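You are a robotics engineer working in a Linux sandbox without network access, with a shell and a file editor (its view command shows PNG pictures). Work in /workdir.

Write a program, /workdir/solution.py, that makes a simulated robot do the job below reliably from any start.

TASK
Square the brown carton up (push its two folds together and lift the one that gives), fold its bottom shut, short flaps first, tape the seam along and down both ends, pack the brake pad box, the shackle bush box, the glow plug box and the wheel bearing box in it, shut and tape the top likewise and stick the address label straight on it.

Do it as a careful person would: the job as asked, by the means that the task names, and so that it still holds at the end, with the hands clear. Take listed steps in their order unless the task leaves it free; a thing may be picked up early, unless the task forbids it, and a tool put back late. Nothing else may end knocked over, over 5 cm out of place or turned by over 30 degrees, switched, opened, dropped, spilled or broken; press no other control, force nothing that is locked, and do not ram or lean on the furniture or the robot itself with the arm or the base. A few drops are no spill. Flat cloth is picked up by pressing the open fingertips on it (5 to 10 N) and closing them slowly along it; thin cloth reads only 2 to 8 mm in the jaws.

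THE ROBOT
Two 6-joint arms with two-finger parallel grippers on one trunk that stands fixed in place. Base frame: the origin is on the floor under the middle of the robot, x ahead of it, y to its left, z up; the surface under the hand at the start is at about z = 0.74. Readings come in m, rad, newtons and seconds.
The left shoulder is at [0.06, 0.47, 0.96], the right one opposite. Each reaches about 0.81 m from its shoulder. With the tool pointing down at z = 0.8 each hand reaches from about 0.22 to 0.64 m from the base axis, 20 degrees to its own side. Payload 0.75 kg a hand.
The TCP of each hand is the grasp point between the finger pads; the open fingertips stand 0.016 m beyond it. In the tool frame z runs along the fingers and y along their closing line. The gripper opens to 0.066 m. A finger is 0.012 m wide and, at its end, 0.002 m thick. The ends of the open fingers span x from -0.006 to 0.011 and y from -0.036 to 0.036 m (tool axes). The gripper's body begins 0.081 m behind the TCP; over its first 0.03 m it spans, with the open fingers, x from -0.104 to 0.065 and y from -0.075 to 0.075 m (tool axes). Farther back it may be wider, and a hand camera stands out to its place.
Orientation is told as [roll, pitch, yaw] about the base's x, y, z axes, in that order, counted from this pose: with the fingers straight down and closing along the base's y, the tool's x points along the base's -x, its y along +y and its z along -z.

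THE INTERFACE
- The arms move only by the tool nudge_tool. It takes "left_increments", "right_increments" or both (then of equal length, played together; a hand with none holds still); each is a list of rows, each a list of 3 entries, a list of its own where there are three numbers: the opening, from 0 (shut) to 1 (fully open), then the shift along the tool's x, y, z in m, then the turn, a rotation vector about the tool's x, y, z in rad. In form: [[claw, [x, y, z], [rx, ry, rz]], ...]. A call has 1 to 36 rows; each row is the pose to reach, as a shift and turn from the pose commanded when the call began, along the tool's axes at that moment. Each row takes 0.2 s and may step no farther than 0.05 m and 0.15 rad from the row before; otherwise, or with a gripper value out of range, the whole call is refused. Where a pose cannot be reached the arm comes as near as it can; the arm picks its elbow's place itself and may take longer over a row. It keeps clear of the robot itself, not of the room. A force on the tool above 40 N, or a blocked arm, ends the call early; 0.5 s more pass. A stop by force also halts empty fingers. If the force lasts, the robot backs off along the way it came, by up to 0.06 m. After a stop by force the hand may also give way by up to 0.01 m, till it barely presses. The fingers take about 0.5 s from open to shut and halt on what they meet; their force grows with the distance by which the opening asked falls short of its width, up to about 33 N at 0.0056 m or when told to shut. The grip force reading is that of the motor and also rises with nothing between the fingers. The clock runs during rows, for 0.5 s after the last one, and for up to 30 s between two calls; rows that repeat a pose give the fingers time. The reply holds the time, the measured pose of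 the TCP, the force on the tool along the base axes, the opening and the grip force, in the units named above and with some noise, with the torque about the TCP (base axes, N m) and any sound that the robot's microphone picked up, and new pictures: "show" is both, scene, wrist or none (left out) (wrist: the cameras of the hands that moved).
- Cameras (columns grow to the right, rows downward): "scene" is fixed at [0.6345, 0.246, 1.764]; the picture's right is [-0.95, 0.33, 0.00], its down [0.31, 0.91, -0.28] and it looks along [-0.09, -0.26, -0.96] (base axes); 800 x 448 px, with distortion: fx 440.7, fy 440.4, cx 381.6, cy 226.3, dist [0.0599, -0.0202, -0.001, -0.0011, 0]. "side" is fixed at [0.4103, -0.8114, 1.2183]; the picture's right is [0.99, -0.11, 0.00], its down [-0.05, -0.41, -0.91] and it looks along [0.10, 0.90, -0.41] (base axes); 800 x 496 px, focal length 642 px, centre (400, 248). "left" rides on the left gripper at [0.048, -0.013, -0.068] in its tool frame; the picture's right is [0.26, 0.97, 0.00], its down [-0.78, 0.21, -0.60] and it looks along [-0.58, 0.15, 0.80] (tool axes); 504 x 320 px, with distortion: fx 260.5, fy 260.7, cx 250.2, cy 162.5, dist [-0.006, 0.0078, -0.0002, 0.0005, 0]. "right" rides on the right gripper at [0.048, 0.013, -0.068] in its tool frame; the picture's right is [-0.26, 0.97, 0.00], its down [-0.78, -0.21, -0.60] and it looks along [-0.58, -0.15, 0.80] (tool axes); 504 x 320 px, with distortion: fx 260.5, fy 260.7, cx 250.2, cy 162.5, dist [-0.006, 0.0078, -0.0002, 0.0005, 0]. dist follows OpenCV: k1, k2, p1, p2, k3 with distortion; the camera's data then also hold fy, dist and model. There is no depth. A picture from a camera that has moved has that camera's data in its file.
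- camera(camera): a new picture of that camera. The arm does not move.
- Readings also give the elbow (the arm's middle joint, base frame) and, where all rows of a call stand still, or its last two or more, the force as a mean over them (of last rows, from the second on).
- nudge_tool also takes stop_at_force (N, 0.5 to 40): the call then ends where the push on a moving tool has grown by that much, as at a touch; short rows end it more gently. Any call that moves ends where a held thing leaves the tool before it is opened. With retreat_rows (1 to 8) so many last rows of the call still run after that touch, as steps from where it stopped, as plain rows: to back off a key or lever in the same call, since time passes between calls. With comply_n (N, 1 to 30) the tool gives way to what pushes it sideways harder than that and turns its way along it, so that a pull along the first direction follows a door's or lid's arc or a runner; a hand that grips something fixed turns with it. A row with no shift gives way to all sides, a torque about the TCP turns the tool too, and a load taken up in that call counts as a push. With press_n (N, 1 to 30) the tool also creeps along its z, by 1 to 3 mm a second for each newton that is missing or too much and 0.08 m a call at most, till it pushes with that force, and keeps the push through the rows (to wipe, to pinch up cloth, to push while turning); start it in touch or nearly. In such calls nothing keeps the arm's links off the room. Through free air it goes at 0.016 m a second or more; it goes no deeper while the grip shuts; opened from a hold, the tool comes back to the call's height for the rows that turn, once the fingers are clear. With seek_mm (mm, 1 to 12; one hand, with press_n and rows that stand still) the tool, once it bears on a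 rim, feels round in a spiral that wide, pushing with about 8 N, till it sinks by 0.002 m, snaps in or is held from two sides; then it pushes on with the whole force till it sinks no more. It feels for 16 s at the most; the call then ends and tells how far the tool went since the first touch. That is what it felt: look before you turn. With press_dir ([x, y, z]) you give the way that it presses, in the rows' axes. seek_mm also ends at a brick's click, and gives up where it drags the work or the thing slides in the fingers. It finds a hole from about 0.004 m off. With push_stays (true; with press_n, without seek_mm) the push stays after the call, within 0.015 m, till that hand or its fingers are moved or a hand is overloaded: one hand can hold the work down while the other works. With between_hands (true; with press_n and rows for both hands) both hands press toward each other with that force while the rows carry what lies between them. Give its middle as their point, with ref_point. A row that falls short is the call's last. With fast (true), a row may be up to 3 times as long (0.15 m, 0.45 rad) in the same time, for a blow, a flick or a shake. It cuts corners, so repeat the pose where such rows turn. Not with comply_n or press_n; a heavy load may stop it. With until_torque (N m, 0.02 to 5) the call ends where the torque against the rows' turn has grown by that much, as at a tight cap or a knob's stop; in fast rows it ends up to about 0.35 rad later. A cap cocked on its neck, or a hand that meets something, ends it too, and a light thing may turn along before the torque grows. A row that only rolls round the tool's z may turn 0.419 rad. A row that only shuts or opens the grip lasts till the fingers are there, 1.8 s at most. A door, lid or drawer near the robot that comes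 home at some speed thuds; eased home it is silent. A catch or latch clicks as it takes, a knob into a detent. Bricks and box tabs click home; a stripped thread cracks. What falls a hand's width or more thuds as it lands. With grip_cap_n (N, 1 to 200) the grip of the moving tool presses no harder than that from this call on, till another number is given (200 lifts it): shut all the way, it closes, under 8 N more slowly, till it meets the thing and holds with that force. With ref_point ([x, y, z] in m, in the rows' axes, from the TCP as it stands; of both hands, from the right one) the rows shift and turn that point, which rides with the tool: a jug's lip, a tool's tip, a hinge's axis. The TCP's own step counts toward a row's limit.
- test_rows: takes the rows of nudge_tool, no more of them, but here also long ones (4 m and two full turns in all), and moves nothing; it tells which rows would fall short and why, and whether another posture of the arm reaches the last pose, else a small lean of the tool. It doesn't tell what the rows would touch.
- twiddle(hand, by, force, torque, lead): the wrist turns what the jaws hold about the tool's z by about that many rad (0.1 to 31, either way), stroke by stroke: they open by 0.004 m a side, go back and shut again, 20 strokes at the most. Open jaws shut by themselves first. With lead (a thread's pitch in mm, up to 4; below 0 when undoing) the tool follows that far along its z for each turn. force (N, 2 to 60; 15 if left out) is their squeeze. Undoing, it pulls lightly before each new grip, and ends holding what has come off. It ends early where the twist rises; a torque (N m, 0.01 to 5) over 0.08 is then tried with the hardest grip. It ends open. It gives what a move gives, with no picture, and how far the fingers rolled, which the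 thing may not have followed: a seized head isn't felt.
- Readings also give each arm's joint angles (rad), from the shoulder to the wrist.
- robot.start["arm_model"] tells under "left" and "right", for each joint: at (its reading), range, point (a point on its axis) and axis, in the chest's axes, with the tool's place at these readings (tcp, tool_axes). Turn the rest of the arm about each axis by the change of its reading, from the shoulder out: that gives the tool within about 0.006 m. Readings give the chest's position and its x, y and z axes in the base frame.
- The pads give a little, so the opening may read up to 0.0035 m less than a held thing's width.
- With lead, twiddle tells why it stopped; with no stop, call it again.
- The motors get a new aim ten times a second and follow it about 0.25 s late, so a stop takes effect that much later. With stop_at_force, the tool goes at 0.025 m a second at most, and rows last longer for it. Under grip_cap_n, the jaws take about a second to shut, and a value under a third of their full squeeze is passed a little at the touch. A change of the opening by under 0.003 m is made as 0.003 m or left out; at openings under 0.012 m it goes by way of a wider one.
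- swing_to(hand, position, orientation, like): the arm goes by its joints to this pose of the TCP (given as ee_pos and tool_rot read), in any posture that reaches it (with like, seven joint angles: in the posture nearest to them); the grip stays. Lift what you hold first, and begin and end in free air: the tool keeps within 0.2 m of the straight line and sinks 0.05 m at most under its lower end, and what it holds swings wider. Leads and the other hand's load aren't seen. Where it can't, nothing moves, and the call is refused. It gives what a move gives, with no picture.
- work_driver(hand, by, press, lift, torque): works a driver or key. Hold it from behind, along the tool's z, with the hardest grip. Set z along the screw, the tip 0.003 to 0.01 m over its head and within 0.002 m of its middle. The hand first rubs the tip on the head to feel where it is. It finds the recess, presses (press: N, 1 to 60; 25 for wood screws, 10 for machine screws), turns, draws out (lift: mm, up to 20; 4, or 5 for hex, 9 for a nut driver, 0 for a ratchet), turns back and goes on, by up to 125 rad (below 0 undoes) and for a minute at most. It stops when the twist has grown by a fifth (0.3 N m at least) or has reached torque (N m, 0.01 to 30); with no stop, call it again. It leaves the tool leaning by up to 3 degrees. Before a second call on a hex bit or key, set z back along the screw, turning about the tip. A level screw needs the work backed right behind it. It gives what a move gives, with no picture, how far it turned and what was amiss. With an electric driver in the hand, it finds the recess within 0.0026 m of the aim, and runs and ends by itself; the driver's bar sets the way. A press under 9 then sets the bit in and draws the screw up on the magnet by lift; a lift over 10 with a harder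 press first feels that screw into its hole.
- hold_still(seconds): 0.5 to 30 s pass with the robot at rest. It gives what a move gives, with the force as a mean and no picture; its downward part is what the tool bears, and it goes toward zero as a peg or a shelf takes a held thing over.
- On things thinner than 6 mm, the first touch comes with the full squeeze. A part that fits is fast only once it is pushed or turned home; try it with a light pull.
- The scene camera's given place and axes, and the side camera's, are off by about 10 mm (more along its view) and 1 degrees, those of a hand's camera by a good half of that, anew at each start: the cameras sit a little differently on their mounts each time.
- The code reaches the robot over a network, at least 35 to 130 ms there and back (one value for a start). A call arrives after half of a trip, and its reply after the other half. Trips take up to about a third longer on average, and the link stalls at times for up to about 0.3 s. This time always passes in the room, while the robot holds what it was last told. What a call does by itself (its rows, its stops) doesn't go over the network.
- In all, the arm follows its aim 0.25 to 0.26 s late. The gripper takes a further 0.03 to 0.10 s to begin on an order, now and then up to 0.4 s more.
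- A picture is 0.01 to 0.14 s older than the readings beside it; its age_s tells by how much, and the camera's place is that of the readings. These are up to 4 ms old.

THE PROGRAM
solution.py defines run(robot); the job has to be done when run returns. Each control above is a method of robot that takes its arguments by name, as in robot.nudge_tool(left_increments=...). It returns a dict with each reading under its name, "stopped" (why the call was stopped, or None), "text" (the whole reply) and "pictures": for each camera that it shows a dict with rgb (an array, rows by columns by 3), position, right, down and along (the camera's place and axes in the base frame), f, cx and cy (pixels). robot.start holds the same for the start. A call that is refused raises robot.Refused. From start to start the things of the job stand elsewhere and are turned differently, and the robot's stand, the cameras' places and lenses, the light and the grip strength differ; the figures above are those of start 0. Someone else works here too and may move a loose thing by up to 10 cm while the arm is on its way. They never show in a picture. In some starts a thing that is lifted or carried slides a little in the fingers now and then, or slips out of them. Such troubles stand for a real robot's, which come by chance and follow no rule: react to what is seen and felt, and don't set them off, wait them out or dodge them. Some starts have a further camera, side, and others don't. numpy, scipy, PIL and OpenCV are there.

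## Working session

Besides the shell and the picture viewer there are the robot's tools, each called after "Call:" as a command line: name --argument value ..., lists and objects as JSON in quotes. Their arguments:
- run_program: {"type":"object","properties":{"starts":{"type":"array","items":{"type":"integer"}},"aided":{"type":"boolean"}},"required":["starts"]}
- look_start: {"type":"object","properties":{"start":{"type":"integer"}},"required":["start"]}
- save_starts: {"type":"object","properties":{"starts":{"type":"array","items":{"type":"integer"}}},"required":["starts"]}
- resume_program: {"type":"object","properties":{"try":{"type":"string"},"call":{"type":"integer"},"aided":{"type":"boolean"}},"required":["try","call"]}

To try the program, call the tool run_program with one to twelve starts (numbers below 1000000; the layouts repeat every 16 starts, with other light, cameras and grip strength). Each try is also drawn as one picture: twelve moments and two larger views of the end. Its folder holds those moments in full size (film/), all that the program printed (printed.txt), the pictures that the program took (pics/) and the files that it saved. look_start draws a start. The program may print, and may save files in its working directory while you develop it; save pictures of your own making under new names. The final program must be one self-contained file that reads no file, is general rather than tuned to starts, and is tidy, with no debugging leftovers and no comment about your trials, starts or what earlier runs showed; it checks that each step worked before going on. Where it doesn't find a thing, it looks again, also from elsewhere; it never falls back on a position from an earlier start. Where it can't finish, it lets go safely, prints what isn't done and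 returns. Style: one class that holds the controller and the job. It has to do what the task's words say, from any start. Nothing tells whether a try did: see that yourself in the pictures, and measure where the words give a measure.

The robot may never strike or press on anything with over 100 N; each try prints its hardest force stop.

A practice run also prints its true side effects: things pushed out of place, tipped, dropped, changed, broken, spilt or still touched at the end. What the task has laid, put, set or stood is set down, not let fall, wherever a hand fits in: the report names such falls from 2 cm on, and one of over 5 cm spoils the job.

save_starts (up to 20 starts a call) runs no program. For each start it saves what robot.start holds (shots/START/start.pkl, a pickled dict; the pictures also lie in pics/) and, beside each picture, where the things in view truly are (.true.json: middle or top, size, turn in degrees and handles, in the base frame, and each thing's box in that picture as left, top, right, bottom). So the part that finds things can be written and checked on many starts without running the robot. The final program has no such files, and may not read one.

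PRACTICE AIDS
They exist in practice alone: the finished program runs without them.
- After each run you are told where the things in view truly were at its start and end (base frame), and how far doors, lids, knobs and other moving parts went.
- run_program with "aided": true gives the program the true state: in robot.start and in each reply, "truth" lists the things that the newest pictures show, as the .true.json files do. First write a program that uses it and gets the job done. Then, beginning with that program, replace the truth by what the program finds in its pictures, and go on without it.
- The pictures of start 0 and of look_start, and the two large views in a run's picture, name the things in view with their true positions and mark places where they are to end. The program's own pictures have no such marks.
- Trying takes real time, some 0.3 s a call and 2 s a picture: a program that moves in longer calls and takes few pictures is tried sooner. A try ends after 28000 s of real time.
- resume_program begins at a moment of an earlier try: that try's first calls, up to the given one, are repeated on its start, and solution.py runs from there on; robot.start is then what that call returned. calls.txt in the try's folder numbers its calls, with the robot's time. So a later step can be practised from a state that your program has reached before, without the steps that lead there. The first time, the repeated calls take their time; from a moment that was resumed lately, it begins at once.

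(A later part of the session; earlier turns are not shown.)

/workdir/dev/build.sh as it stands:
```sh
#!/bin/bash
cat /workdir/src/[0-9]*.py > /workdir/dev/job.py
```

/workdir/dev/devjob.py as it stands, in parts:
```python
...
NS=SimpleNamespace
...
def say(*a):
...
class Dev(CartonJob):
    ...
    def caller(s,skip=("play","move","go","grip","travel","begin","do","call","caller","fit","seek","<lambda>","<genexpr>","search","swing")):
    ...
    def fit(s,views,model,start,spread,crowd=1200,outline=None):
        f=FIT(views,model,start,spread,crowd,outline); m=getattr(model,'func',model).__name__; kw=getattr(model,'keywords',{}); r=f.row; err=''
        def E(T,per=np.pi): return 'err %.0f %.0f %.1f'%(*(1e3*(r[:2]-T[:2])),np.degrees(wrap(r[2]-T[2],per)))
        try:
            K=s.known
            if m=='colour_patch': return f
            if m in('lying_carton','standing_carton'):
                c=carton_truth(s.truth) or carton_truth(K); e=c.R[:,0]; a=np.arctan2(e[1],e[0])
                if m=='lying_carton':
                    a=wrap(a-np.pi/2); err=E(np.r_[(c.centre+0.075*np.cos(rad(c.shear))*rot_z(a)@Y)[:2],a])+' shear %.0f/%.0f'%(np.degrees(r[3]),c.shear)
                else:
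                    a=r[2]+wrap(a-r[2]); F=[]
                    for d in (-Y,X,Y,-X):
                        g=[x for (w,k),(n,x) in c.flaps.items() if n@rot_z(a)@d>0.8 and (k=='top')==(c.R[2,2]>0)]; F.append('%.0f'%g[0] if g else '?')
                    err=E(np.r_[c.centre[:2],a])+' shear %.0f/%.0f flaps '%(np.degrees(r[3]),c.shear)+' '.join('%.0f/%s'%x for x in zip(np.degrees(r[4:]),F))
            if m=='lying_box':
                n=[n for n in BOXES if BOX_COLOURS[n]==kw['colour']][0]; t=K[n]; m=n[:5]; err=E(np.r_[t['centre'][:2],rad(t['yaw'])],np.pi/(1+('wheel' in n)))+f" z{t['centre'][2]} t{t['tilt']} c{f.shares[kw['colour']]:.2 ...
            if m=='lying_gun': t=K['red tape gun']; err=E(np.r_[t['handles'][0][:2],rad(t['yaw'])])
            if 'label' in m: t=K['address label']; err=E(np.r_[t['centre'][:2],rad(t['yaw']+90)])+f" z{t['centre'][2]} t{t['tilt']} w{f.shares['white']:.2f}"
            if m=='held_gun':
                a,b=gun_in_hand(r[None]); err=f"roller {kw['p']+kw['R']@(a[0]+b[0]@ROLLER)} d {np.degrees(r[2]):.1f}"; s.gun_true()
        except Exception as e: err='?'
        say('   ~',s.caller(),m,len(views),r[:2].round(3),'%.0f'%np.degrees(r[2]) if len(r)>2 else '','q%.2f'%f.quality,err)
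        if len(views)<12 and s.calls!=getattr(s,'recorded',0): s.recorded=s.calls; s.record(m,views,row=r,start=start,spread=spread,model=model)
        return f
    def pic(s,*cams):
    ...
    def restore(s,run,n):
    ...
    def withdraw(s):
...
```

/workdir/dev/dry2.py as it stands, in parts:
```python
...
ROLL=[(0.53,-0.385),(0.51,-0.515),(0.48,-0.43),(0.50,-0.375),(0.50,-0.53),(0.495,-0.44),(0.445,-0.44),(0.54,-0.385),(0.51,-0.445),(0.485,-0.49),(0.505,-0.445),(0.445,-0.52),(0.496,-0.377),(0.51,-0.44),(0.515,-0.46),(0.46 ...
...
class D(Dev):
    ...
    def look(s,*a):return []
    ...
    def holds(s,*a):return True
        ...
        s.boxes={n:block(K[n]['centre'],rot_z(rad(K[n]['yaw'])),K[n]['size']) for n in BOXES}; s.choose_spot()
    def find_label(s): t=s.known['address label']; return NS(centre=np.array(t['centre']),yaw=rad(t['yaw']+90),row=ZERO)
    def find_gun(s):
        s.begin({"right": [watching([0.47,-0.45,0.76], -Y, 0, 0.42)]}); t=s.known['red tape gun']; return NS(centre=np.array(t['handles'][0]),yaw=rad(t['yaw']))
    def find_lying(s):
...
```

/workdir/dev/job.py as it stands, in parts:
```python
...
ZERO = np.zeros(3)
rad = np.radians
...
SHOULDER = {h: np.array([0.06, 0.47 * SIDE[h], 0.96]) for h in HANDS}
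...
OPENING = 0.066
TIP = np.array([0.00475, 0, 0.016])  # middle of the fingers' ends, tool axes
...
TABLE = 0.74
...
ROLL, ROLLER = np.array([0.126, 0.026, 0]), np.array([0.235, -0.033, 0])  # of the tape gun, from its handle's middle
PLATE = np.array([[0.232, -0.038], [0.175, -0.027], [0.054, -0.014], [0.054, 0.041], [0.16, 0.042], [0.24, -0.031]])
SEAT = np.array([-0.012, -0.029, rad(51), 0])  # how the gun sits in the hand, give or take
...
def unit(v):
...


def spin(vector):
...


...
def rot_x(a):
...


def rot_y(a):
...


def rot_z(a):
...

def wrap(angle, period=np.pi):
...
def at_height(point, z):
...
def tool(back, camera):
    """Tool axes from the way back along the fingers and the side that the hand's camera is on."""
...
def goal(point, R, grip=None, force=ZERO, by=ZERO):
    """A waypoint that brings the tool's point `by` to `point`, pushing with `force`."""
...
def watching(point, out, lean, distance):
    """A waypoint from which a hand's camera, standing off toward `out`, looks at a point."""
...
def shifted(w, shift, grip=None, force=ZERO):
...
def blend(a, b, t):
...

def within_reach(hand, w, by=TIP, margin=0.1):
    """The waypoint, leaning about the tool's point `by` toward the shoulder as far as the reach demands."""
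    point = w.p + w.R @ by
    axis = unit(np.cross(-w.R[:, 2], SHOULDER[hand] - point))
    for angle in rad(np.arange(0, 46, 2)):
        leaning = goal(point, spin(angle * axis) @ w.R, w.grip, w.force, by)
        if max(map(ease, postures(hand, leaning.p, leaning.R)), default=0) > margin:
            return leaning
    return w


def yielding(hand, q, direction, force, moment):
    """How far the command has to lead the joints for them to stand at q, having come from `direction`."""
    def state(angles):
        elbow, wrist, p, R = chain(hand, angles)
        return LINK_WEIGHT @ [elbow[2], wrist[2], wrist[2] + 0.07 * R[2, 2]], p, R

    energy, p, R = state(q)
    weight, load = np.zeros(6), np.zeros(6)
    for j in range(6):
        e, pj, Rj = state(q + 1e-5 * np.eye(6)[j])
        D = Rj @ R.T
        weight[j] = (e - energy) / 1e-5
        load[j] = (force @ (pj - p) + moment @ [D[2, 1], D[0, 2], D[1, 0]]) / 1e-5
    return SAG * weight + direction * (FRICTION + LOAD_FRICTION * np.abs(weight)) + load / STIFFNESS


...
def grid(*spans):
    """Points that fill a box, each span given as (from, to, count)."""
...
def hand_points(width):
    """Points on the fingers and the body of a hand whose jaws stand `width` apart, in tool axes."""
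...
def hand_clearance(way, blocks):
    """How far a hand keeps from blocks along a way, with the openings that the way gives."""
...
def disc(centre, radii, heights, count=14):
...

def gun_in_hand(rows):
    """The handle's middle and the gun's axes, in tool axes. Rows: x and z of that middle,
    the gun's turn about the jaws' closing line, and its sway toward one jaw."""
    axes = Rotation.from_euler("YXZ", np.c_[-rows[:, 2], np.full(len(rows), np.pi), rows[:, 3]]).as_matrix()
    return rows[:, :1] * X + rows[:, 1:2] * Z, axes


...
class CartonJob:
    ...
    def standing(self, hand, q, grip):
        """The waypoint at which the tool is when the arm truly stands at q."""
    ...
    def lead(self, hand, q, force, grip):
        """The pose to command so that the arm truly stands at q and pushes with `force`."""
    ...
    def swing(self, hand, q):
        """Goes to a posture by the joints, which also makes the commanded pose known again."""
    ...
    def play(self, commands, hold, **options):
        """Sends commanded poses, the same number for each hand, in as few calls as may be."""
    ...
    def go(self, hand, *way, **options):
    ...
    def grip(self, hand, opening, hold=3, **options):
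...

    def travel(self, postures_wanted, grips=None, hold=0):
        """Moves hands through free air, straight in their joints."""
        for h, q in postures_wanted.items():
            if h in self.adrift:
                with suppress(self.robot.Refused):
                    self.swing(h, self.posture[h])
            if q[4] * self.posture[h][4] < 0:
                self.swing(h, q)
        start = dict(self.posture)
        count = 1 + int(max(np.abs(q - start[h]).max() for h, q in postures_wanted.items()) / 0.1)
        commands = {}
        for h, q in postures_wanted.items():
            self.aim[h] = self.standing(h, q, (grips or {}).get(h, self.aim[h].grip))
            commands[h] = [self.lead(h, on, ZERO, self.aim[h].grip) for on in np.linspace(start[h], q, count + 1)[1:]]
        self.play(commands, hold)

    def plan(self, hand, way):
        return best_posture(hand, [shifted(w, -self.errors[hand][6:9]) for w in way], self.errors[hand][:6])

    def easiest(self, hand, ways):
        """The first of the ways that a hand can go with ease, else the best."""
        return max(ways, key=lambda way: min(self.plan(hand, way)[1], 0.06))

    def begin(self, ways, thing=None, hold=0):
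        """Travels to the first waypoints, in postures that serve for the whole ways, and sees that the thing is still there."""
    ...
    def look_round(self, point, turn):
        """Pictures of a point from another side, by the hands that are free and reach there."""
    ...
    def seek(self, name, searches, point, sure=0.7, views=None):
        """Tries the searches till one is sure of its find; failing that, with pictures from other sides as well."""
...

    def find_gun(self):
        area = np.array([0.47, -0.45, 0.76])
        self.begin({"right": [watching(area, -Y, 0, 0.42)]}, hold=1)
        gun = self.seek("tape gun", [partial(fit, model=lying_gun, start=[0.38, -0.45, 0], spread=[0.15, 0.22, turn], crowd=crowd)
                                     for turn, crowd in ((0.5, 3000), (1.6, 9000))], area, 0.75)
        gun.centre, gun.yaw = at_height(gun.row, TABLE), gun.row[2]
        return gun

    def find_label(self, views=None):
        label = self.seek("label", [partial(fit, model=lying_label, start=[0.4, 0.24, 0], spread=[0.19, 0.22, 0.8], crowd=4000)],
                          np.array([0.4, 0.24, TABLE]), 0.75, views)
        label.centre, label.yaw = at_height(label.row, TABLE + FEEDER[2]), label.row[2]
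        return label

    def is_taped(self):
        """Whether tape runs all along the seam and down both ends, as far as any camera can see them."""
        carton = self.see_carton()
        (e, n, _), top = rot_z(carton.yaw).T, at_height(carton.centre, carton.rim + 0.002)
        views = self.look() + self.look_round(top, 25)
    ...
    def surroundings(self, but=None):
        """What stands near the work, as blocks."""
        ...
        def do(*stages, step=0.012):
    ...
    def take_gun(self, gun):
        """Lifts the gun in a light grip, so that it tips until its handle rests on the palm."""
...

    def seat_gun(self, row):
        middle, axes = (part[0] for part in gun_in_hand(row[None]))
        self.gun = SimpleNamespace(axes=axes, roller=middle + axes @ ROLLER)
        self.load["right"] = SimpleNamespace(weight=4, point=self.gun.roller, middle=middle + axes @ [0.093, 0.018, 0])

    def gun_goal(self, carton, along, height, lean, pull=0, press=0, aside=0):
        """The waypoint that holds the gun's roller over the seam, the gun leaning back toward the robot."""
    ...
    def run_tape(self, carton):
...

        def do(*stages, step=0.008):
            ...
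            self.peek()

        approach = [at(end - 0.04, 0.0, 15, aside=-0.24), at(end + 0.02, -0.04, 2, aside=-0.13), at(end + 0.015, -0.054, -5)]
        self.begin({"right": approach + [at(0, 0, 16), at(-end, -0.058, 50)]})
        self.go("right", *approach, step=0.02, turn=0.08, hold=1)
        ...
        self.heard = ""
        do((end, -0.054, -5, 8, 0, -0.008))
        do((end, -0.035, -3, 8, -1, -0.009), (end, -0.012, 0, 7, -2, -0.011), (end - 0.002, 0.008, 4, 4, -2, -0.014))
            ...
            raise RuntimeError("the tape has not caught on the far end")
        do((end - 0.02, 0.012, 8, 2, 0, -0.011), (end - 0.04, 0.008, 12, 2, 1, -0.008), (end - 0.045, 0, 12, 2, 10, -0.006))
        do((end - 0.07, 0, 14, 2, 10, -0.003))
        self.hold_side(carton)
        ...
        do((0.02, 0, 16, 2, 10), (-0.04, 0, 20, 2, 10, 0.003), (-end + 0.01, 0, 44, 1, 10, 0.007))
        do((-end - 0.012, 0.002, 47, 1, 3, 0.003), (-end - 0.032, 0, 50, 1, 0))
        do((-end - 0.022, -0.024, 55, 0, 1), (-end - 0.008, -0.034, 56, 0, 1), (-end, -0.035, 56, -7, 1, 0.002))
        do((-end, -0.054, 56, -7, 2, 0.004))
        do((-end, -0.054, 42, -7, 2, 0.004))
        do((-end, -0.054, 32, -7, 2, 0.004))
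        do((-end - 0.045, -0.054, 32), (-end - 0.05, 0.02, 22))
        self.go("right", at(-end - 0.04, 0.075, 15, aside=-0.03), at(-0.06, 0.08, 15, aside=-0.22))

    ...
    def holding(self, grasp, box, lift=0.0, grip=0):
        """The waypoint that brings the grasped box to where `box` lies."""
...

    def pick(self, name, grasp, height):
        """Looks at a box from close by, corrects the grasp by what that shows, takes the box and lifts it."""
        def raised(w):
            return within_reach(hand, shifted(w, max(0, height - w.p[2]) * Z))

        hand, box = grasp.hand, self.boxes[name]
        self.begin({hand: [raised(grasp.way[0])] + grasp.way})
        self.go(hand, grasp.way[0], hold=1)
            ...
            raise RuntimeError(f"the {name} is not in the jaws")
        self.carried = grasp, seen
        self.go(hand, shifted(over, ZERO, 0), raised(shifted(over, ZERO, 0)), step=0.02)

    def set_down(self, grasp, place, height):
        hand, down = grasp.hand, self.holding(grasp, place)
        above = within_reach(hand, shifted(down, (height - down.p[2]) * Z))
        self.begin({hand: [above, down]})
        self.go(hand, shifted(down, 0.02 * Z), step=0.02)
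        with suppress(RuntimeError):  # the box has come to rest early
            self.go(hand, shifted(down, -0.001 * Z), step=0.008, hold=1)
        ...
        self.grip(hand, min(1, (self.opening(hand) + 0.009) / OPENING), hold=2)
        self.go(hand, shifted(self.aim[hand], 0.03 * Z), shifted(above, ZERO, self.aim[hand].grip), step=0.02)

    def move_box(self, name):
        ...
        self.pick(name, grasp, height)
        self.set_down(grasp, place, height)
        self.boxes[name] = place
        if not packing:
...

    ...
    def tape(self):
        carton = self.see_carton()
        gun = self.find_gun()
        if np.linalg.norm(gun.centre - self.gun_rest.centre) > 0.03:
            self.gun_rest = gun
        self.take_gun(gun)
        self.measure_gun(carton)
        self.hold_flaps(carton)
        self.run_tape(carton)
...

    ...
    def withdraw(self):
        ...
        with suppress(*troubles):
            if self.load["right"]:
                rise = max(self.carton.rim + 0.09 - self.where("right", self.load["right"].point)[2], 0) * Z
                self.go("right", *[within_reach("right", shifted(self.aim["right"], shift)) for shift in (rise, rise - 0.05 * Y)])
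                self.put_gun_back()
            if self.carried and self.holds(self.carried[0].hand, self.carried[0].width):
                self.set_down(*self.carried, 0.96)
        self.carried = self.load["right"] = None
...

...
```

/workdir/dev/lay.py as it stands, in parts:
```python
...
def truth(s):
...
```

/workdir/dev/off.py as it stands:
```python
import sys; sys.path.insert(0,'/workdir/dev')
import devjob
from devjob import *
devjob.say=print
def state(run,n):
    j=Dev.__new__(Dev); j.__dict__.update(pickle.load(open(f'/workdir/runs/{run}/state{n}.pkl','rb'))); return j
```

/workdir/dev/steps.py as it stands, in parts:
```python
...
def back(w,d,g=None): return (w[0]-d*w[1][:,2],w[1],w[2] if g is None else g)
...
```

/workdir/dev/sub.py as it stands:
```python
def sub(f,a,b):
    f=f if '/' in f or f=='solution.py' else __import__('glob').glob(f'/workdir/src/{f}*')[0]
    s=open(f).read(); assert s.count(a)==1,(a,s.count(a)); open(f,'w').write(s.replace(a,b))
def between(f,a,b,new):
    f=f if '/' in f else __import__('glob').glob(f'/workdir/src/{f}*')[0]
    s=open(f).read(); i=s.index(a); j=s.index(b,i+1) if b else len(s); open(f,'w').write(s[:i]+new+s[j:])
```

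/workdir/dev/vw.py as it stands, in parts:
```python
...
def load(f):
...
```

```bash
cd /workdir; cp -r src dev/src_130; python3 - <<'E'
import sys,re,glob; sys.path.insert(0,'dev')
from sub import *
# reach with the arm's errors
between('10','def within_reach','def yielding','')
for f in glob.glob('src/[4-9]*.py'):
    s=open(f).read(); open(f,'w').write(s.replace('within_reach(','self.within_reach('))
sub('40','''    def easiest(self, hand, ways):''','''    def within_reach(self, hand, w):
        """The waypoint, leaning about the fingertips toward the shoulder as far as the reach demands."""
        point, options = w.p + w.R @ TIP, []
        axis = unit(np.cross(-w.R[:, 2], SHOULDER[hand] - point))
        for angle in rad(np.arange(0, 46, 2)):
            leaning = goal(point, spin(angle * axis) @ w.R, w.grip, w.force, TIP)
            least = self.plan(hand, [leaning])[1]
            options.append((min(least, 0.1) - 0.1 * angle, leaning))
            if least > 0.1:
                break
        return max(options, key=lambda option: option[0])[1]

    def easiest(self, hand, ways):''')
sub('10','def yielding','''def route(hand, start, end, count):
    """Postures from start to end: straight in the joints, but arched where the hand would sink on the way."""
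    shares, points = np.linspace(0, 1, count + 1)[:, None], hand_points(OPENING)
    for arch in np.arange(0, 0.4, 0.04):
        way = start + shares * (end - start) - arch * np.sin(np.pi * shares) * np.eye(6)[1]
        lows = [p[2] + (points @ R[2]).min() for p, R in map(partial(forward, hand), way)]
        if min(lows) > min(lows[0], lows[-1]) - 0.004:
            break
    return way


def yielding''')
between('40','    def travel(','    def plan(','''    def travel(self, wanted, grips=None, hold=0):
        """Moves hands through free air to the postures wanted."""
        for h, q in wanted.items():
            if h in self.adrift:
                with suppress(self.robot.Refused):
                    self.swing(h, self.posture[h])
            if q[4] * self.posture[h][4] < 0:  # rows cannot lead the wrist through its straight position
                way = route(h, self.posture[h], q, 30)
                first, last = np.flatnonzero(np.abs(way[:, 4]) < 0.4)[[0, -1]]
                self.travel({h: way[max(first - 1, 0)]})
                self.swing(h, way[min(last + 1, 30)])
        count = 1 + int(max(np.abs(q - self.posture[h]).max() for h, q in wanted.items()) / 0.1)
        commands = {}
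        for h, q in wanted.items():
            self.aim[h] = self.standing(h, q, (grips or {}).get(h, self.aim[h].grip))
            commands[h] = [self.lead(h, on, ZERO, self.aim[h].grip) for on in route(h, self.posture[h], q, count)[1:]]
        self.play(commands, hold)

''')
# taping
sub('64','at(end + 0.015, -0.054, -5)]','at(end + 0.015, -0.06, -5)]')
sub('64','at(-end, -0.058, 50)])\n        self.go("right", *approach','at(-end, -0.06, 62)])\n        self.go("right", *approach')
sub('64','do((end, -0.054, -5, 8, 0, -0.008))','do((end, -0.06, -5, 8, 0, -0.008))')
sub('64','''        do((end - 0.02, 0.012, 8, 2, 0, -0.011), (end - 0.04, 0.008, 12, 2, 1, -0.008), (end - 0.045, 0, 12, 2, 10, -0.006))
        do((end - 0.07, 0, 14, 2, 10, -0.003))''','''        do((end - 0.014, 0.01, 6, 2, 0, -0.011), (end - 0.022, 0, 8, 2, 10, -0.008), (end - 0.07, 0, 14, 2, 10, -0.003))''')
sub('64','''(-end - 0.032, 0, 50, 1, 0))
        do((-end - 0.022, -0.024, 55, 0, 1), (-end - 0.008, -0.034, 56, 0, 1), (-end, -0.035, 56, -7, 1, 0.002))
        do((-end, -0.054, 56, -7, 2, 0.004))
        do((-end, -0.054, 42, -7, 2, 0.004))
        do((-end, -0.054, 32, -7, 2, 0.004))
        do((-end - 0.045, -0.054, 32), (-end - 0.05, 0.02, 22))''','''(-end - 0.028, 0, 52, 1, 0))
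        do((-end - 0.02, -0.022, 60, 0, 1), (-end - 0.008, -0.031, 62, 0, 1), (-end, -0.032, 62, -7, 1, 0.002))
        do((-end, -0.06, 62, -7, 2, 0.004))
        do((-end, -0.06, 44, -7, 2, 0.004))
        do((-end, -0.06, 34, -7, 2, 0.004))
        do((-end - 0.045, -0.06, 34), (-end - 0.05, 0.02, 22))''')
# putting a box back the way it came
sub('70','''        self.carried = grasp, seen
        self.go(hand, shifted(over, ZERO, 0), raised(shifted(over, ZERO, 0)), step=0.02)

    def set_down(self, grasp, place, height):
        hand, down = grasp.hand, self.holding(grasp, place)
        above = self.within_reach(hand, shifted(down, (height - down.p[2]) * Z))
        self.begin({hand: [above, down]})
        self.go(hand, shifted(down, 0.02 * Z), step=0.02)
''','''        back = [shifted(w, ZERO, 0) for w in (self.raised(hand, over, height), over, down)]
        self.carried = SimpleNamespace(hand=hand, width=grasp.width, back=back)
        self.go(hand, *back[1::-1], step=0.02)

    def set_down(self, hand, above, near, down):
        self.begin({hand: [above, near, down]})
        self.go(hand, near, step=0.02)
''')
sub('70','''self.go(hand, shifted(self.aim[hand], 0.03 * Z), shifted(above, ZERO, self.aim[hand].grip), step=0.02)''',
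 '''self.go(hand, *[shifted(w, ZERO, self.aim[hand].grip) for w in (near, above)], step=0.02)''')
sub('70','''    def pick(self, name, grasp, height):
        """Looks at a box from close by, corrects the grasp by what that shows, takes the box and lifts it."""
        def raised(w):
            return self.within_reach(hand, shifted(w, max(0, height - w.p[2]) * Z))

        hand, box = grasp.hand, self.boxes[name]
        self.begin({hand: [raised(grasp.way[0])] + grasp.way})''','''    def raised(self, hand, w, height):
        return self.within_reach(hand, shifted(w, max(0, height - w.p[2]) * Z))

    def pick(self, name, grasp, height):
        """Looks at a box from close by, corrects the grasp by what that shows, takes the box and lifts it."""
        hand, box = grasp.hand, self.boxes[name]
        self.begin({hand: [self.raised(hand, grasp.way[0], height)] + grasp.way})''')
sub('70','''        self.set_down(grasp, place, height)
''','''        down = self.holding(grasp, place)
        self.set_down(grasp.hand, self.raised(grasp.hand, down, height), shifted(down, 0.025 * Z), down)
''')
sub('90','''            if self.load["right"]:
''','''            if self.load["right"] and self.holds("right", 0.024):
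''')
sub('90','''            if self.carried and self.holds(self.carried[0].hand, self.carried[0].width):
                self.set_down(*self.carried, 0.96)''','''            if self.carried and self.holds(self.carried.hand, self.carried.width):
                self.set_down(self.carried.hand, *self.carried.back)''')
E
bash dev/build.sh; time python3 dev/dry2.py; grep -c swing_to runs/130_start*/calls.txt
```

```text
runs/130_start100/calls.txt:13
runs/130_start103/calls.txt:17
runs/130_start86/calls.txt:9
runs/130_start92/calls.txt:9
runs/130_start93/calls.txt:11
runs/130_start94/calls.txt:11
runs/130_start95/calls.txt:6
runs/130_start98/calls.txt:11Traceback (most recent call last):
  File "<stdin>", line 53, in <module>
  File "/workdir/dev/sub.py", line 3, in sub
    s=open(f).read(); assert s.count(a)==1,(a,s.count(a)); open(f,'w').write(s.replace(a,b))
                             ^^^^^^^^^^^^^
AssertionError: ('at(-end, -0.058, 50)])\n        self.go("right", *approach', 0)
Traceback (most recent call last):
  File "/workdir/dev/dry2.py", line 57, in <module>
    try: act(); j.park()
         ~~~^^
  File "/workdir/dev/job.py", line 1606, in square_up
    self.open_flat(self.find_lying(), self.roomiest([np.array([0.455, y, TABLE]) for y in (-0.13, -0.145, -0.16, -0.175)], room))
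    ~~~~~~~~~~~~~~^^^^^^^^^^^^^^^^^^^^^^^^^^^^^^^^^^^^^^^^^^^^^^^^^^^^^^^^^^^^^^^^^^^^^^^^^^^^^^^^^^^^^^^^^^^^^^^^^^^^^^^^^^^^^^^
  File "/workdir/dev/job.py", line 1064, in open_flat
    offsets = {h: min((0, -0.015, 0.015, -0.03, 0.03), key=lambda offset: awkward(h, offset)) for h in HANDS}
                  ~~~^^^^^^^^^^^^^^^^^^^^^^^^^^^^^^^^^^^^^^^^^^^^^^^^^^^^^^^^^^^^^^^^^^^^^^^^
  File "/workdir/dev/job.py", line 1064, in <lambda>
    offsets = {h: min((0, -0.015, 0.015, -0.03, 0.03), key=lambda offset: awkward(h, offset)) for h in HANDS}
                                                                          ~~~~~~~^^^^^^^^^^^
  File "/workdir/dev/job.py", line 1045, in awkward
    w, blocks = at_fold(hand, flat, offset, 0.011), self.surroundings()
                ~~~~~~~^^^^^^^^^^^^^^^^^^^^^^^^^^^
  File "/workdir/dev/job.py", line 1042, in at_fold
    return nail(hand, point, lying.yaw, left_lean(lying) if hand == "left" else -4, -push * SIDE[hand] * u - press * Z)
  File "/workdir/dev/job.py", line 1034, in nail
    return self.within_reach(hand, goal(point, R, 0, force, NAIL), NAIL, 0.05)
           ~~~~~~~~~~~~~~~~~^^^^^^^^^^^^^^^^^^^^^^^^^^^^^^^^^^^^^^^^^^^^^^^^^^
TypeError: CartonJob.within_reach() takes 3 positional arguments but 5 were given

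real	0m0.483s
user	0m0.536s
sys	0m0.068s
```

```bash
cd /workdir; grep -n "within_reach(.*, \(NAIL\|TIP\|0\.[0-9]*\))" src/*.py | cut -c1-170; python3 - <<'E'
import sys,re,glob; sys.path.insert(0,'dev')
from sub import *
sub('40','def within_reach(self, hand, w):','def within_reach(self, hand, w, by=TIP, margin=0.1):')
sub('40','point, options = w.p + w.R @ TIP, []','point, options = w.p + w.R @ by, []')
sub('40','w.grip, w.force, TIP)\n            least','w.grip, w.force, by)\n            least')
sub('40','min(least, 0.1) - 0.1 * angle','min(least, margin) - 0.1 * angle')
sub('40','if least > 0.1:','if least > margin:')
sub('64','[at(0, 0, 16), at(-end, -0.058, 50)]','[at(0, 0, 16), at(-end, -0.06, 62)]')
sub('64','do((end, -0.054, -5, 8, 0, -0.008))','do((end, -0.06, -5, 8, 0, -0.008))')
sub('64','''        do((end - 0.02, 0.012, 8, 2, 0, -0.011), (end - 0.04, 0.008, 12, 2, 1, -0.008), (end - 0.045, 0, 12, 2, 10, -0.006))
        do((end - 0.07, 0, 14, 2, 10, -0.003))''','''        do((end - 0.014, 0.01, 6, 2, 0, -0.011), (end - 0.022, 0, 8, 2, 10, -0.008), (end - 0.07, 0, 14, 2, 10, -0.003))''')
sub('64','''(-end - 0.032, 0, 50, 1, 0))
        do((-end - 0.022, -0.024, 55, 0, 1), (-end - 0.008, -0.034, 56, 0, 1), (-end, -0.035, 56, -7, 1, 0.002))
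        do((-end, -0.054, 56, -7, 2, 0.004))
        do((-end, -0.054, 42, -7, 2, 0.004))
        do((-end, -0.054, 32, -7, 2, 0.004))
        do((-end - 0.045, -0.054, 32), (-end - 0.05, 0.02, 22))''','''(-end - 0.028, 0, 52, 1, 0))
        do((-end - 0.02, -0.022, 60, 0, 1), (-end - 0.008, -0.031, 62, 0, 1), (-end, -0.032, 62, -7, 1, 0.002))
        do((-end, -0.06, 62, -7, 2, 0.004))
        do((-end, -0.06, 44, -7, 2, 0.004))
        do((-end, -0.06, 34, -7, 2, 0.004))
        do((-end - 0.045, -0.06, 34), (-end - 0.05, 0.02, 22))''')
sub('70','''        self.carried = grasp, seen
        self.go(hand, shifted(over, ZERO, 0), raised(shifted(over, ZERO, 0)), step=0.02)

    def set_down(self, grasp, place, height):
        hand, down = grasp.hand, self.holding(grasp, place)
        above = self.within_reach(hand, shifted(down, (height - down.p[2]) * Z))
        self.begin({hand: [above, down]})
        self.go(hand, shifted(down, 0.02 * Z), step=0.02)
''','''        back = [shifted(w, ZERO, 0) for w in (self.raised(hand, over, height), over, down)]
        self.carried = SimpleNamespace(hand=hand, width=grasp.width, back=back)
        self.go(hand, *back[1::-1], step=0.02)

    def set_down(self, hand, above, near, down):
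        self.begin({hand: [above, near, down]})
        self.go(hand, near, step=0.02)
''')
sub('70','''self.go(hand, shifted(self.aim[hand], 0.03 * Z), shifted(above, ZERO, self.aim[hand].grip), step=0.02)''',
 '''self.go(hand, *[shifted(w, ZERO, self.aim[hand].grip) for w in (near, above)], step=0.02)''')
sub('70','''    def pick(self, name, grasp, height):
        """Looks at a box from close by, corrects the grasp by what that shows, takes the box and lifts it."""
        def raised(w):
            return self.within_reach(hand, shifted(w, max(0, height - w.p[2]) * Z))

        hand, box = grasp.hand, self.boxes[name]
        self.begin({hand: [raised(grasp.way[0])] + grasp.way})''','''    def raised(self, hand, w, height):
        return self.within_reach(hand, shifted(w, max(0, height - w.p[2]) * Z))

    def pick(self, name, grasp, height):
        """Looks at a box from close by, corrects the grasp by what that shows, takes the box and lifts it."""
        hand, box = grasp.hand, self.boxes[name]
        self.begin({hand: [self.raised(hand, grasp.way[0], height)] + grasp.way})''')
sub('70','''        self.set_down(grasp, place, height)
''','''        down = self.holding(grasp, place)
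        self.set_down(grasp.hand, self.raised(grasp.hand, down, height), shifted(down, 0.025 * Z), down)
''')
sub('90','''            if self.load["right"]:
''','''            if self.load["right"] and self.holds("right", 0.024):
''')
sub('90','''            if self.carried and self.holds(self.carried[0].hand, self.carried[0].width):
                self.set_down(*self.carried, 0.96)''','''            if self.carried and self.holds(self.carried.hand, self.carried.width):
                self.set_down(self.carried.hand, *self.carried.back)''')
E
bash dev/build.sh; time python3 dev/dry2.py
```

```text
src/50_find.py:6:        ways = {h: [self.within_reach(h, watching(at_height(point, max(point[2], 0.81)), SIDE[h] * rot_z(rad(turn)) @ Y, 10, 0.42))]
src/60_square.py:25:            return self.within_reach(hand, goal(point, R, 0, force, NAIL), NAIL, 0.05)
src/62_flaps.py:49:        reach = [self.within_reach("right", held(0, 0.06, 0.7)), held(0, 0, 0.7)]
src/62_flaps.py:65:        reach = [self.within_reach("right", astride(-0.055, 0.11, 0.5)), self.within_reach("right", astride(-0.04, 0.05, 0.5))]
src/62_flaps.py:66:        fold = [self.within_reach("right", astride(-0.02, 0.045, 0.7)), astride(0.005, 0.03, 1), astride(0.012, 0.01, 1), astride(0.012, -0.032, 1)]
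src/62_flaps.py:75:        self.go("right", astride(0.025, -0.032, 0.9), astride(0.02, 0.02, 0.9), self.within_reach("right", astride(0.01, 0.10, 0.9)))
src/66_flip.py:51:                poses.append(self.within_reach(h, goal(point, tool(slant(out, 25), -out), 0, push * normal, TIP)))
0 spot [ 0.395 -0.129] t874 [[-0.02  0.  ] yaw -3>0 22N] {'open_flat:l feeder': 5}
1 spot [ 0.385 -0.135] t899 [[-0.04 -0.03] yaw 29>16 22N] {}
2 spot [ 0.385 -0.135] t913 [[-0.011  0.   ] yaw 15>4 22N] {'open_flat:r gun': 2, 'open_flat.seat:r gun': -3}
3 spot [ 0.385 -0.135] t867 [[-0.004  0.   ] yaw 11>4 22N] {}
4 spot [ 0.385 -0.155] t890 [[-0.013  0.   ] yaw 8>4 22N] {'flip:l feeder': 5, 'run_tape.hold_side:l feeder': 6}
5 spot [ 0.385 -0.135] t926 [[-0.004  0.   ] yaw 16>4 22N] {}
6 spot [ 0.385 -0.135] t897 [[-0.009 -0.01 ] yaw 11>12 22N] {}
7 spot [ 0.395 -0.129] t872 [[-0.064 -0.04 ] yaw -11>0 22N] {'open_flat.seat:l wheel ': 5, 'move_box.pick:l feeder': -3}
8 spot [ 0.385 -0.135] t890 [[ 0.004 -0.01 ] yaw 19>4 22N] {}
9 spot [ 0.385 -0.135] t923 [[-0.005 -0.03 ] yaw -2>0 22N] {'open_flat.seat:l brake ': 4}
10 spot [ 0.385 -0.135] t872 [[-0.054 -0.01 ] yaw 22>0 22N] {}
11 spot [ 0.385 -0.155] t838 [[-0.017  0.   ] yaw -31>-4 22N] {'move_box.set_down:r glow p': 6}
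12 spot [ 0.385 -0.135] t868 [[-0.041  0.   ] yaw 0>0 22N] {}
13 spot [ 0.385 -0.135] t908 [[-0.012 -0.01 ] yaw 9>8 22N] {}
14 spot [ 0.385 -0.135] t928 [[-0.061 -0.02 ] yaw 4>0 22N] {}
15 spot [ 0.385 -0.145] t843 [[-0.011  0.   ] yaw 0>0 22N] {'open_flat.seat:l wheel ': 5, 'move_box.set_down:r glow p': 5}
real	2m20.930s
user	2m20.806s
sys	0m0.260s
```

```bash
cd /workdir; python3 - <<'E'
import sys,re,glob; sys.path.insert(0,'dev')
from sub import *
sub('30','''def gun_in_hand(rows):''','''def gun_hull():
    """The gun's outermost points."""
    return np.vstack([disc(ROLL, [0.052], (-0.026, 0.025), 24), disc(ROLLER, [0.012], (-0.027, 0.025)),
                      grid((-0.062, 0.066, 2), (-0.012, 0.012, 2), (-0.016, 0.016, 2)), np.c_[PLATE, np.full(len(PLATE), -0.029)]])


def resting_gun(rows):
    """The handle's middle and the gun's axes. Rows: x and y of the roll, the gun's yaw, the dip of its nose, its tilt."""
    axes = Rotation.from_euler("ZYX", rows[:, 2:]).as_matrix()
    return np.c_[rows[:, :2] - axes[:, :2] @ ROLL, TABLE - (axes[:, 2] @ gun_hull().T).min(1)], axes


def fallen_gun(rows):
    middle, axes = resting_gun(rows)
    points = {"red": grid((-0.056, 0.058, 9), (-0.008, 0.008, 2), (-0.011, 0.011, 2)), "orange": disc(ROLL, [0.047], (-0.018, 0, 0.018)),
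              "no red": disc(ROLL, [0.047], (-0.018, 0.018)), "dark": disc(ROLLER, [0.005], (-0.018, 0.018), 3)}
    return None, {colour: middle[:, None] + points[colour] @ axes.transpose(0, 2, 1) for colour in points}


def gun_in_hand(rows):''')
between('50','    def find_gun(self):','    def find_label','''    def find_gun(self):
        """The tape gun, lying on its side plate with its nose ahead, or else in whatever way it has fallen."""
        def search(views):
            finds = [fit(views, fallen_gun, [0.45, -0.44, 0, rad(dip), rad(tilt)], [0.22, 0.24, 3.4, rad(play), rad(8)], 6000)
                     for dip, play, tilt in ((0, 6, 0), (0, 8, 180), (-20, 8, -90), (48, 10, -90), (-6, 8, 90))]
            return max(finds, key=lambda found: sum(found.shares.values()))

        area = np.array([0.47, -0.45, 0.76])
        self.begin({"right": [watching(area, -Y, 0, 0.42)]}, hold=1)
        gun = fit(self.look(), lying_gun, [0.38, -0.45, 0], [0.15, 0.22, 0.5], 3000)
        gun.handle, gun.axes = at_height(gun.row, TABLE + 0.029), rot_z(gun.row[2])
        if gun.quality < 0.75:
            gun = self.seek("tape gun", [search], area, 0.75, self.look() + self.look_round(area, 35) + self.look_round(area, -25))
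            gun.handle, gun.axes = (part[0] for part in resting_gun(gun.row[None]))
        gun.centre, gun.yaw = at_height(gun.handle, TABLE), wrap(gun.row[2], 2 * np.pi)
        return gun

''')
sub('64','''    def seat_gun(self, row):''','''    def right_gun(self, gun):
        """Hangs a fallen gun from its handle, turns it round and lays it down in its place, by way of its edge if need be."""
        def rising(handle, axes, yaw, camera, lean):
            """The grip's way while the gun rolls up onto its nose."""
            way, across = [], rot_z(yaw) @ Y
            turn = spin((rad(70) + np.arcsin(axes[2, 0])) / 8 * across)
            for share in np.linspace(0, 1, 9):
                hull = handle + gun_hull() @ axes.T
                foot = hull[hull[:, 2].argmin()]
                handle = handle + (TABLE - foot[2]) * Z
                R = spin(-rad(lean) * share * across) @ tool(Z, rot_z(camera) @ X)
                way.append(self.within_reach("right", goal(handle - 0.02 * axes[:, 0], R, 0), ZERO))
                handle, axes = foot + turn @ (handle - foot), turn @ axes
            return way

        def carrying(side, twist, turn):
            yaw = self.gun_rest.yaw + rad(turn + 20 * on_edge)
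            axes = rot_z(yaw) @ (rot_y(rad(-20)) @ rot_x(-np.pi / 2) if on_edge else np.eye(3))
            handle = self.gun_rest.handle + 0.04 * on_edge * Y
            first, last = ((angle - outward) % (2 * np.pi) + outward for angle in (gun.yaw + side + rad(twist), yaw + side + reverse))
            up, down = rising(gun.handle, gun.axes, gun.yaw, first, 0), rising(handle, axes, yaw, last, 20)[::-1]
            round_ = [self.within_reach("right", goal(at_height(blend(up[-1], down[0], share).p, 1.07), tool(Z, rot_z(camera) @ X), 0))
                      for share, camera in np.linspace((0, first), (1, last), 7)]
            hinge, tilt = at_height(down[-1].p, TABLE) - 0.025 * rot_z(yaw) @ Y, spin(rad(36) * on_edge * rot_z(yaw) @ X)
            return up + round_ + [shifted(down[0], 0.04 * Z)] + down + [goal(hinge + tilt @ (down[-1].p - hinge), tilt @ down[-1].R, 0)]

        on_edge, reverse = abs(gun.axes[2, 2]) < 0.7, np.pi * ((rot_z(gun.yaw) @ Y @ gun.axes)[1:].sum() < 0)
        outward = np.arctan2(*(gun.handle - SHOULDER["right"])[1::-1])
        way = self.easiest("right", [carrying(side, twist, turn) for twist, turn, side in product((0, 14, -14), (0, -14, 14), (0, np.pi))])
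        reach = [self.within_reach("right", shifted(way[0], 0.12 * Z, 0.9)), shifted(way[0], ZERO, 0.9)]
        self.begin({"right": reach + way}, gun)
        self.go("right", *reach, step=0.015, hold=1)
        self.grip("right", 0, hold=5, grip_cap_n=13)
        self.peek()
        if not self.holds("right", 0.032 if on_edge else 0.024):
            raise RuntimeError("the tape gun is not in the jaws")
        self.go("right", *way[1:10], step=0.018, hold=3)
        self.peek()
        self.grip("right", 0, hold=2, grip_cap_n=200)
        self.go("right", *way[10:18], step=0.02)
        self.peek()
        self.go("right", *way[18:], step=0.015, hold=1, grip_cap_n=13)
        self.peek()
        self.grip("right", 0.8, grip_cap_n=200)
        self.peek()
        self.go("right", *[shifted(self.aim["right"], rise * Z - 0.04 * self.aim["right"].R[:, 2]) for rise in (0, 0.1)], step=0.015)

    def seat_gun(self, row):''')
sub('90','''        gun = self.find_gun()
        if np.linalg.norm(gun.centre - self.gun_rest.centre) > 0.03:
            self.gun_rest = gun
        self.take_gun(gun)
''','''        gun = self.find_gun()
        if gun.axes[2, 2] < 0.97 or abs(gun.yaw) > rad(30):
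            self.right_gun(gun)
            gun = self.find_gun()
        self.take_gun(gun)
''')
sub('dev/devjob.py','''            if 'label' in m:''','''            if m=='fallen_gun': t=K['red tape gun']; h=resting_gun(r[None])[0][0]; err=f"dip {np.degrees(r[3]):.0f} tilt {np.degrees(r[4]):.0f}/{t['tilt']} err {np.round(1e3*(h-t['handles'][0]))} {np.degrees(wrap(r[2]-rad(t['yaw']),2*np.pi)):.0f} "+' '.join('%.2f'%x for x in f.shares.values())
            if 'label' in m:''')
sub('dev/devjob.py',"if len(views)<12 and","if len(views)<16 and")
sub('dev/dry2.py',"return NS(centre=np.array(t['handles'][0]),yaw=rad(t['yaw']))","return NS(centre=np.array(t['handles'][0]),handle=np.array(t['handles'][0]),yaw=rad(t['yaw']),axes=rot_z(rad(t['yaw'])))")
E
bash dev/build.sh; cat > dev/sol_drop.py <<'E'
import sys; sys.path.insert(0,'/workdir/dev')
from devjob import *
SHARES=[0.5,1.0]
class D(Dev):
    def peek(s):
        if s.caller(('caller','peek','do')) in s.peeking:
            s.pic('side'); t=s.truth.get('red tape gun')
            if t: say('      gun',t['centre'],t['handles'][0],t['yaw'],t['tilt'])
def run(robot):
    j=D(robot); j.restore('130_start93',431); j.peeking=('right_gun',)
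    j.gun_rest.handle=at_height(j.gun_rest.centre,TABLE+0.029)
    try:
        gun=j.find_gun()
        for share in SHARES:
            j.quiet=True; j.take_gun(gun); j.seat_gun(SEAT)
            q=j.plan('right',[j.gun_goal(j.carton,0.085,0.08,15,aside=-0.24)])[0]
            j.travel({'right':j.posture['right']+share*(q-j.posture['right'])})
            j.load['right']=None
            with suppress(RuntimeError): j.grip('right',0.38)
            j.withdraw(); j.pic('side'); j.quiet=False
            gun=j.find_gun()
            if gun.axes[2, 2] < 0.97 or abs(gun.yaw) > rad(30):
                j.right_gun(gun); gun=j.find_gun(); j.pic('side')
    except Exception as e: say('CRASHED',traceback.format_exc())
E
cp dev/sol_drop.py solution.py
python3 - <<'E'
import sys,time; sys.path.insert(0,'dev')
from off import *
j=state('130_start93',431); j.gun_rest.handle=at_height(j.gun_rest.centre,TABLE+0.029)
class Stop(Exception): pass
def begin(ways,*a):
    w=ways['right']; print('least %.2f'%j.plan('right',w)[1],[x.p.round(2).tolist() for x in (w[1],w[10],w[19],w[-2],w[-1])],'plat %.3f'%hand_clearance(w,j.surroundings()[-1:])); raise Stop
j.begin=begin
for row in ([.48,-.43,179,48,-90],[.45,-.48,175,-20,-90],[.48,-.43,0,-20,-90],[.48,-.43,-15,48,-90],[.48,-.43,3,0,180],[.48,-.43,180,0,180],[.48,-.43,180,0,0],[.5,-.43,90,0,0],[.5,-.5,-90,-6,90]):
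    r=np.r_[row[:2],rad(row[2:])]; h,a=(p[0] for p in resting_gun(r[None])); t=time.time()
    with suppress(Stop): j.right_gun(NS(handle=h,axes=a,yaw=r[2]))
print(time.time()-t)
E
```

```text
least 0.18 [[0.56, -0.43, 0.92], [0.48, -0.43, 0.98], [0.53, -0.3, 0.98], [0.36, -0.42, 0.77], [0.37, -0.44, 0.78]] plat 0.070
least 0.18 [[0.6, -0.49, 0.77], [0.38, -0.47, 0.98], [0.53, -0.3, 0.98], [0.36, -0.42, 0.77], [0.37, -0.44, 0.78]] plat 0.070
least 0.17 [[0.33, -0.43, 0.77], [0.55, -0.43, 0.98], [0.55, -0.34, 0.98], [0.35, -0.42, 0.77], [0.36, -0.44, 0.78]] plat 0.088
least 0.17 [[0.4, -0.41, 0.92], [0.48, -0.43, 0.98], [0.55, -0.34, 0.98], [0.35, -0.42, 0.77], [0.36, -0.44, 0.78]] plat 0.105
least 0.09 [[0.33, -0.41, 0.76], [0.53, -0.4, 1.0], [0.55, -0.49, 1.0], [0.35, -0.45, 0.77], [0.35, -0.45, 0.77]] plat 0.055
least 0.23 [[0.63, -0.46, 0.76], [0.43, -0.46, 1.0], [0.55, -0.44, 1.0], [0.35, -0.45, 0.77], [0.35, -0.45, 0.77]] plat 0.105
least 0.09 [[0.63, -0.4, 0.77], [0.42, -0.4, 1.0], [0.55, -0.49, 1.0], [0.35, -0.45, 0.77], [0.35, -0.45, 0.77]] plat 0.055
least 0.31 [[0.53, -0.58, 0.77], [0.53, -0.37, 1.0], [0.55, -0.44, 1.0], [0.35, -0.45, 0.77], [0.35, -0.45, 0.77]] plat 0.105
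least 0.17 [[0.5, -0.36, 0.76], [0.5, -0.57, 1.0], [0.55, -0.34, 0.98], [0.35, -0.42, 0.77], [0.36, -0.44, 0.78]] plat 0.105
0.3406870365142822
```

```bash
cd /workdir; python3 - <<'E'
import sys,re,glob; sys.path.insert(0,'dev')
from sub import *
sub('64','''                hull = handle + gun_hull() @ axes.T
                foot = hull[hull[:, 2].argmin()]
                handle = handle + (TABLE - foot[2]) * Z
''','''                handle = at_height(handle, TABLE - (gun_hull() @ axes[2]).min())
                pivot = handle + axes @ (ROLL if on_edge else ROLLER)
''')
sub('64','foot + turn @ (handle - foot), turn @ axes','pivot + turn @ (handle - pivot), turn @ axes')
sub('64','rad(turn + 20 * on_edge)','rad(turn + 12 * on_edge)')
sub('64','0.04 * on_edge * Y','on_edge * np.array([-0.015, 0.06, 0])')
E
bash dev/build.sh
```

```text
(no output)
```

Call:
resume_program --try "130_start93" --call 431 --aided true

```text
start 93: the program ran to its end; ended at 1048 s after 104 calls; force stops 0; side effects: none; picture: runs/132_start93/film.png
truly, at the start (base frame, m): brown carton middle [0.384, -0.106, 0.742], turned -81.0 degrees; brake pad box middle [0.354, 0.115, 0.759], turned 11.0 degrees; brown carton inside top [0.34, -0.112, 0.818], turned -81.0 degrees; shackle bush box middle [0.56, 0.237, 0.76], turned -19.0 degrees; glow plug box middle [0.675, 0.184, 0.752], turned -95.0 degrees; wheel bearing box middle [0.476, 0.106, 0.751], turned -146.0 degrees; address label middle [0.328, 0.272, 0.815], turned -111.0 degrees; brown carton left bottom flap middle [0.295, -0.084, 0.748], turned to 0.0 degrees (shut 90.0, open 0.0); brown carton left wall middle [0.379, -0.071, 0.748], turned to 2.0 degrees (shut 90.0, open 0.0); brown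 carton front bottom flap middle [0.296, -0.119, 0.742], turned to 0.0 degrees (shut 90.0, open 0.0); label feeder middle [0.352, 0.262, 0.777], turned -111.0 degrees; brown carton left top flap middle [0.463, -0.058, 0.748], turned to 0.0 degrees (shut 90.0, open 0.0); brown carton front top flap middle [0.472, -0.092, 0.742], turned to 0.0 degrees (shut 90.0, open 0.0); brown carton back bottom flap middle [0.319, -0.267, 0.751], turned to 0.0 degrees (shut 90.0, open 0.0); brown carton back wall middle [0.407, -0.254, 0.751], turned to 178.0 degrees (shut 90.0, open 0.0); brown carton right bottom flap middle [0.328, -0.301, 0.744], turned to -0.0 degrees (shut 90.0, open 0.0)
truly, at the end (base frame, m): brown carton middle [0.363, -0.213, 0.792], turned 164.0 degrees; brake pad box middle [0.357, -0.13, 0.765], turned 74.0 degrees; shackle bush box middle [0.408, -0.146, 0.766], turned 74.0 degrees; glow plug box middle [0.383, -0.14, 0.796], turned -106.0 degrees; wheel bearing box middle [0.381, -0.144, 0.819], turned -108.0 degrees; address label middle [0.328, 0.272, 0.815], turned -111.0 degrees; call-out tray middle [0.502, -0.677, 0.76], turned -90.0 degrees; nineteen millimetre socket middle [0.317, -0.641, 0.761], turned -90.0 degrees; fifteen millimetre socket middle [0.317, -0.585, 0.76], turned -90.0 degrees; red tape gun middle [0.491, -0.446, 0.769], turned -3.0 degrees; seventeen millimetre socket middle [0.317, -0.529, 0.76], turned -90.0 degrees; brown carton back top flap middle [0.398, -0.088, 0.873], turned to 39.3 degrees (shut 90.0, open 0.0); thirteen millimetre socket middle [0.317, -0.697, 0.759], turned -90.0 degrees; twenty-two millimetre socket middle [0.317, -0.753, 0.762], turned -90.0 degrees; label feeder middle [0.352, 0.262, 0.777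], turned -111.0 degrees; eleven millimetre socket middle [0.317, -0.809, 0.758], turned -90.0 degrees
truly, parts that move: brown carton left bottom flap turns from 90 (shut) to 0 (open) degrees: 0 at the start, 0 to 0 on the way, 0 at the end; brown carton left wall turns from 90 (shut) to 0 (open) degrees: 2 at the start, 2 to 89.9 on the way, 89.9 at the end; brown carton front bottom flap turns from 90 (shut) to 0 (open) degrees: 0 at the start, 0 to 90 on the way, 90 at the end; brown carton left top flap turns from 90 (shut) to 0 (open) degrees: 0 at the start, 0 to 85.9 on the way, 85.9 at the end; brown carton front top flap turns from 90 (shut) to 0 (open) degrees: 0 at the start, 0 to 39.4 on the way, 39.4 at the end; brown carton back bottom flap turns from 90 (shut) to 0 (open) degrees: 0 at the start, 0 to 0 on the way, 0 at the end; brown carton back wall turns from 90 (shut) to 0 (open) degrees: 178 at the start, 90.1 to 178 on the way, 90.1 at the end; brown carton right bottom flap turns from 90 (shut) to 0 (open) degrees: -0 at the start, -0 to -0 on the way, -0 at the end
```

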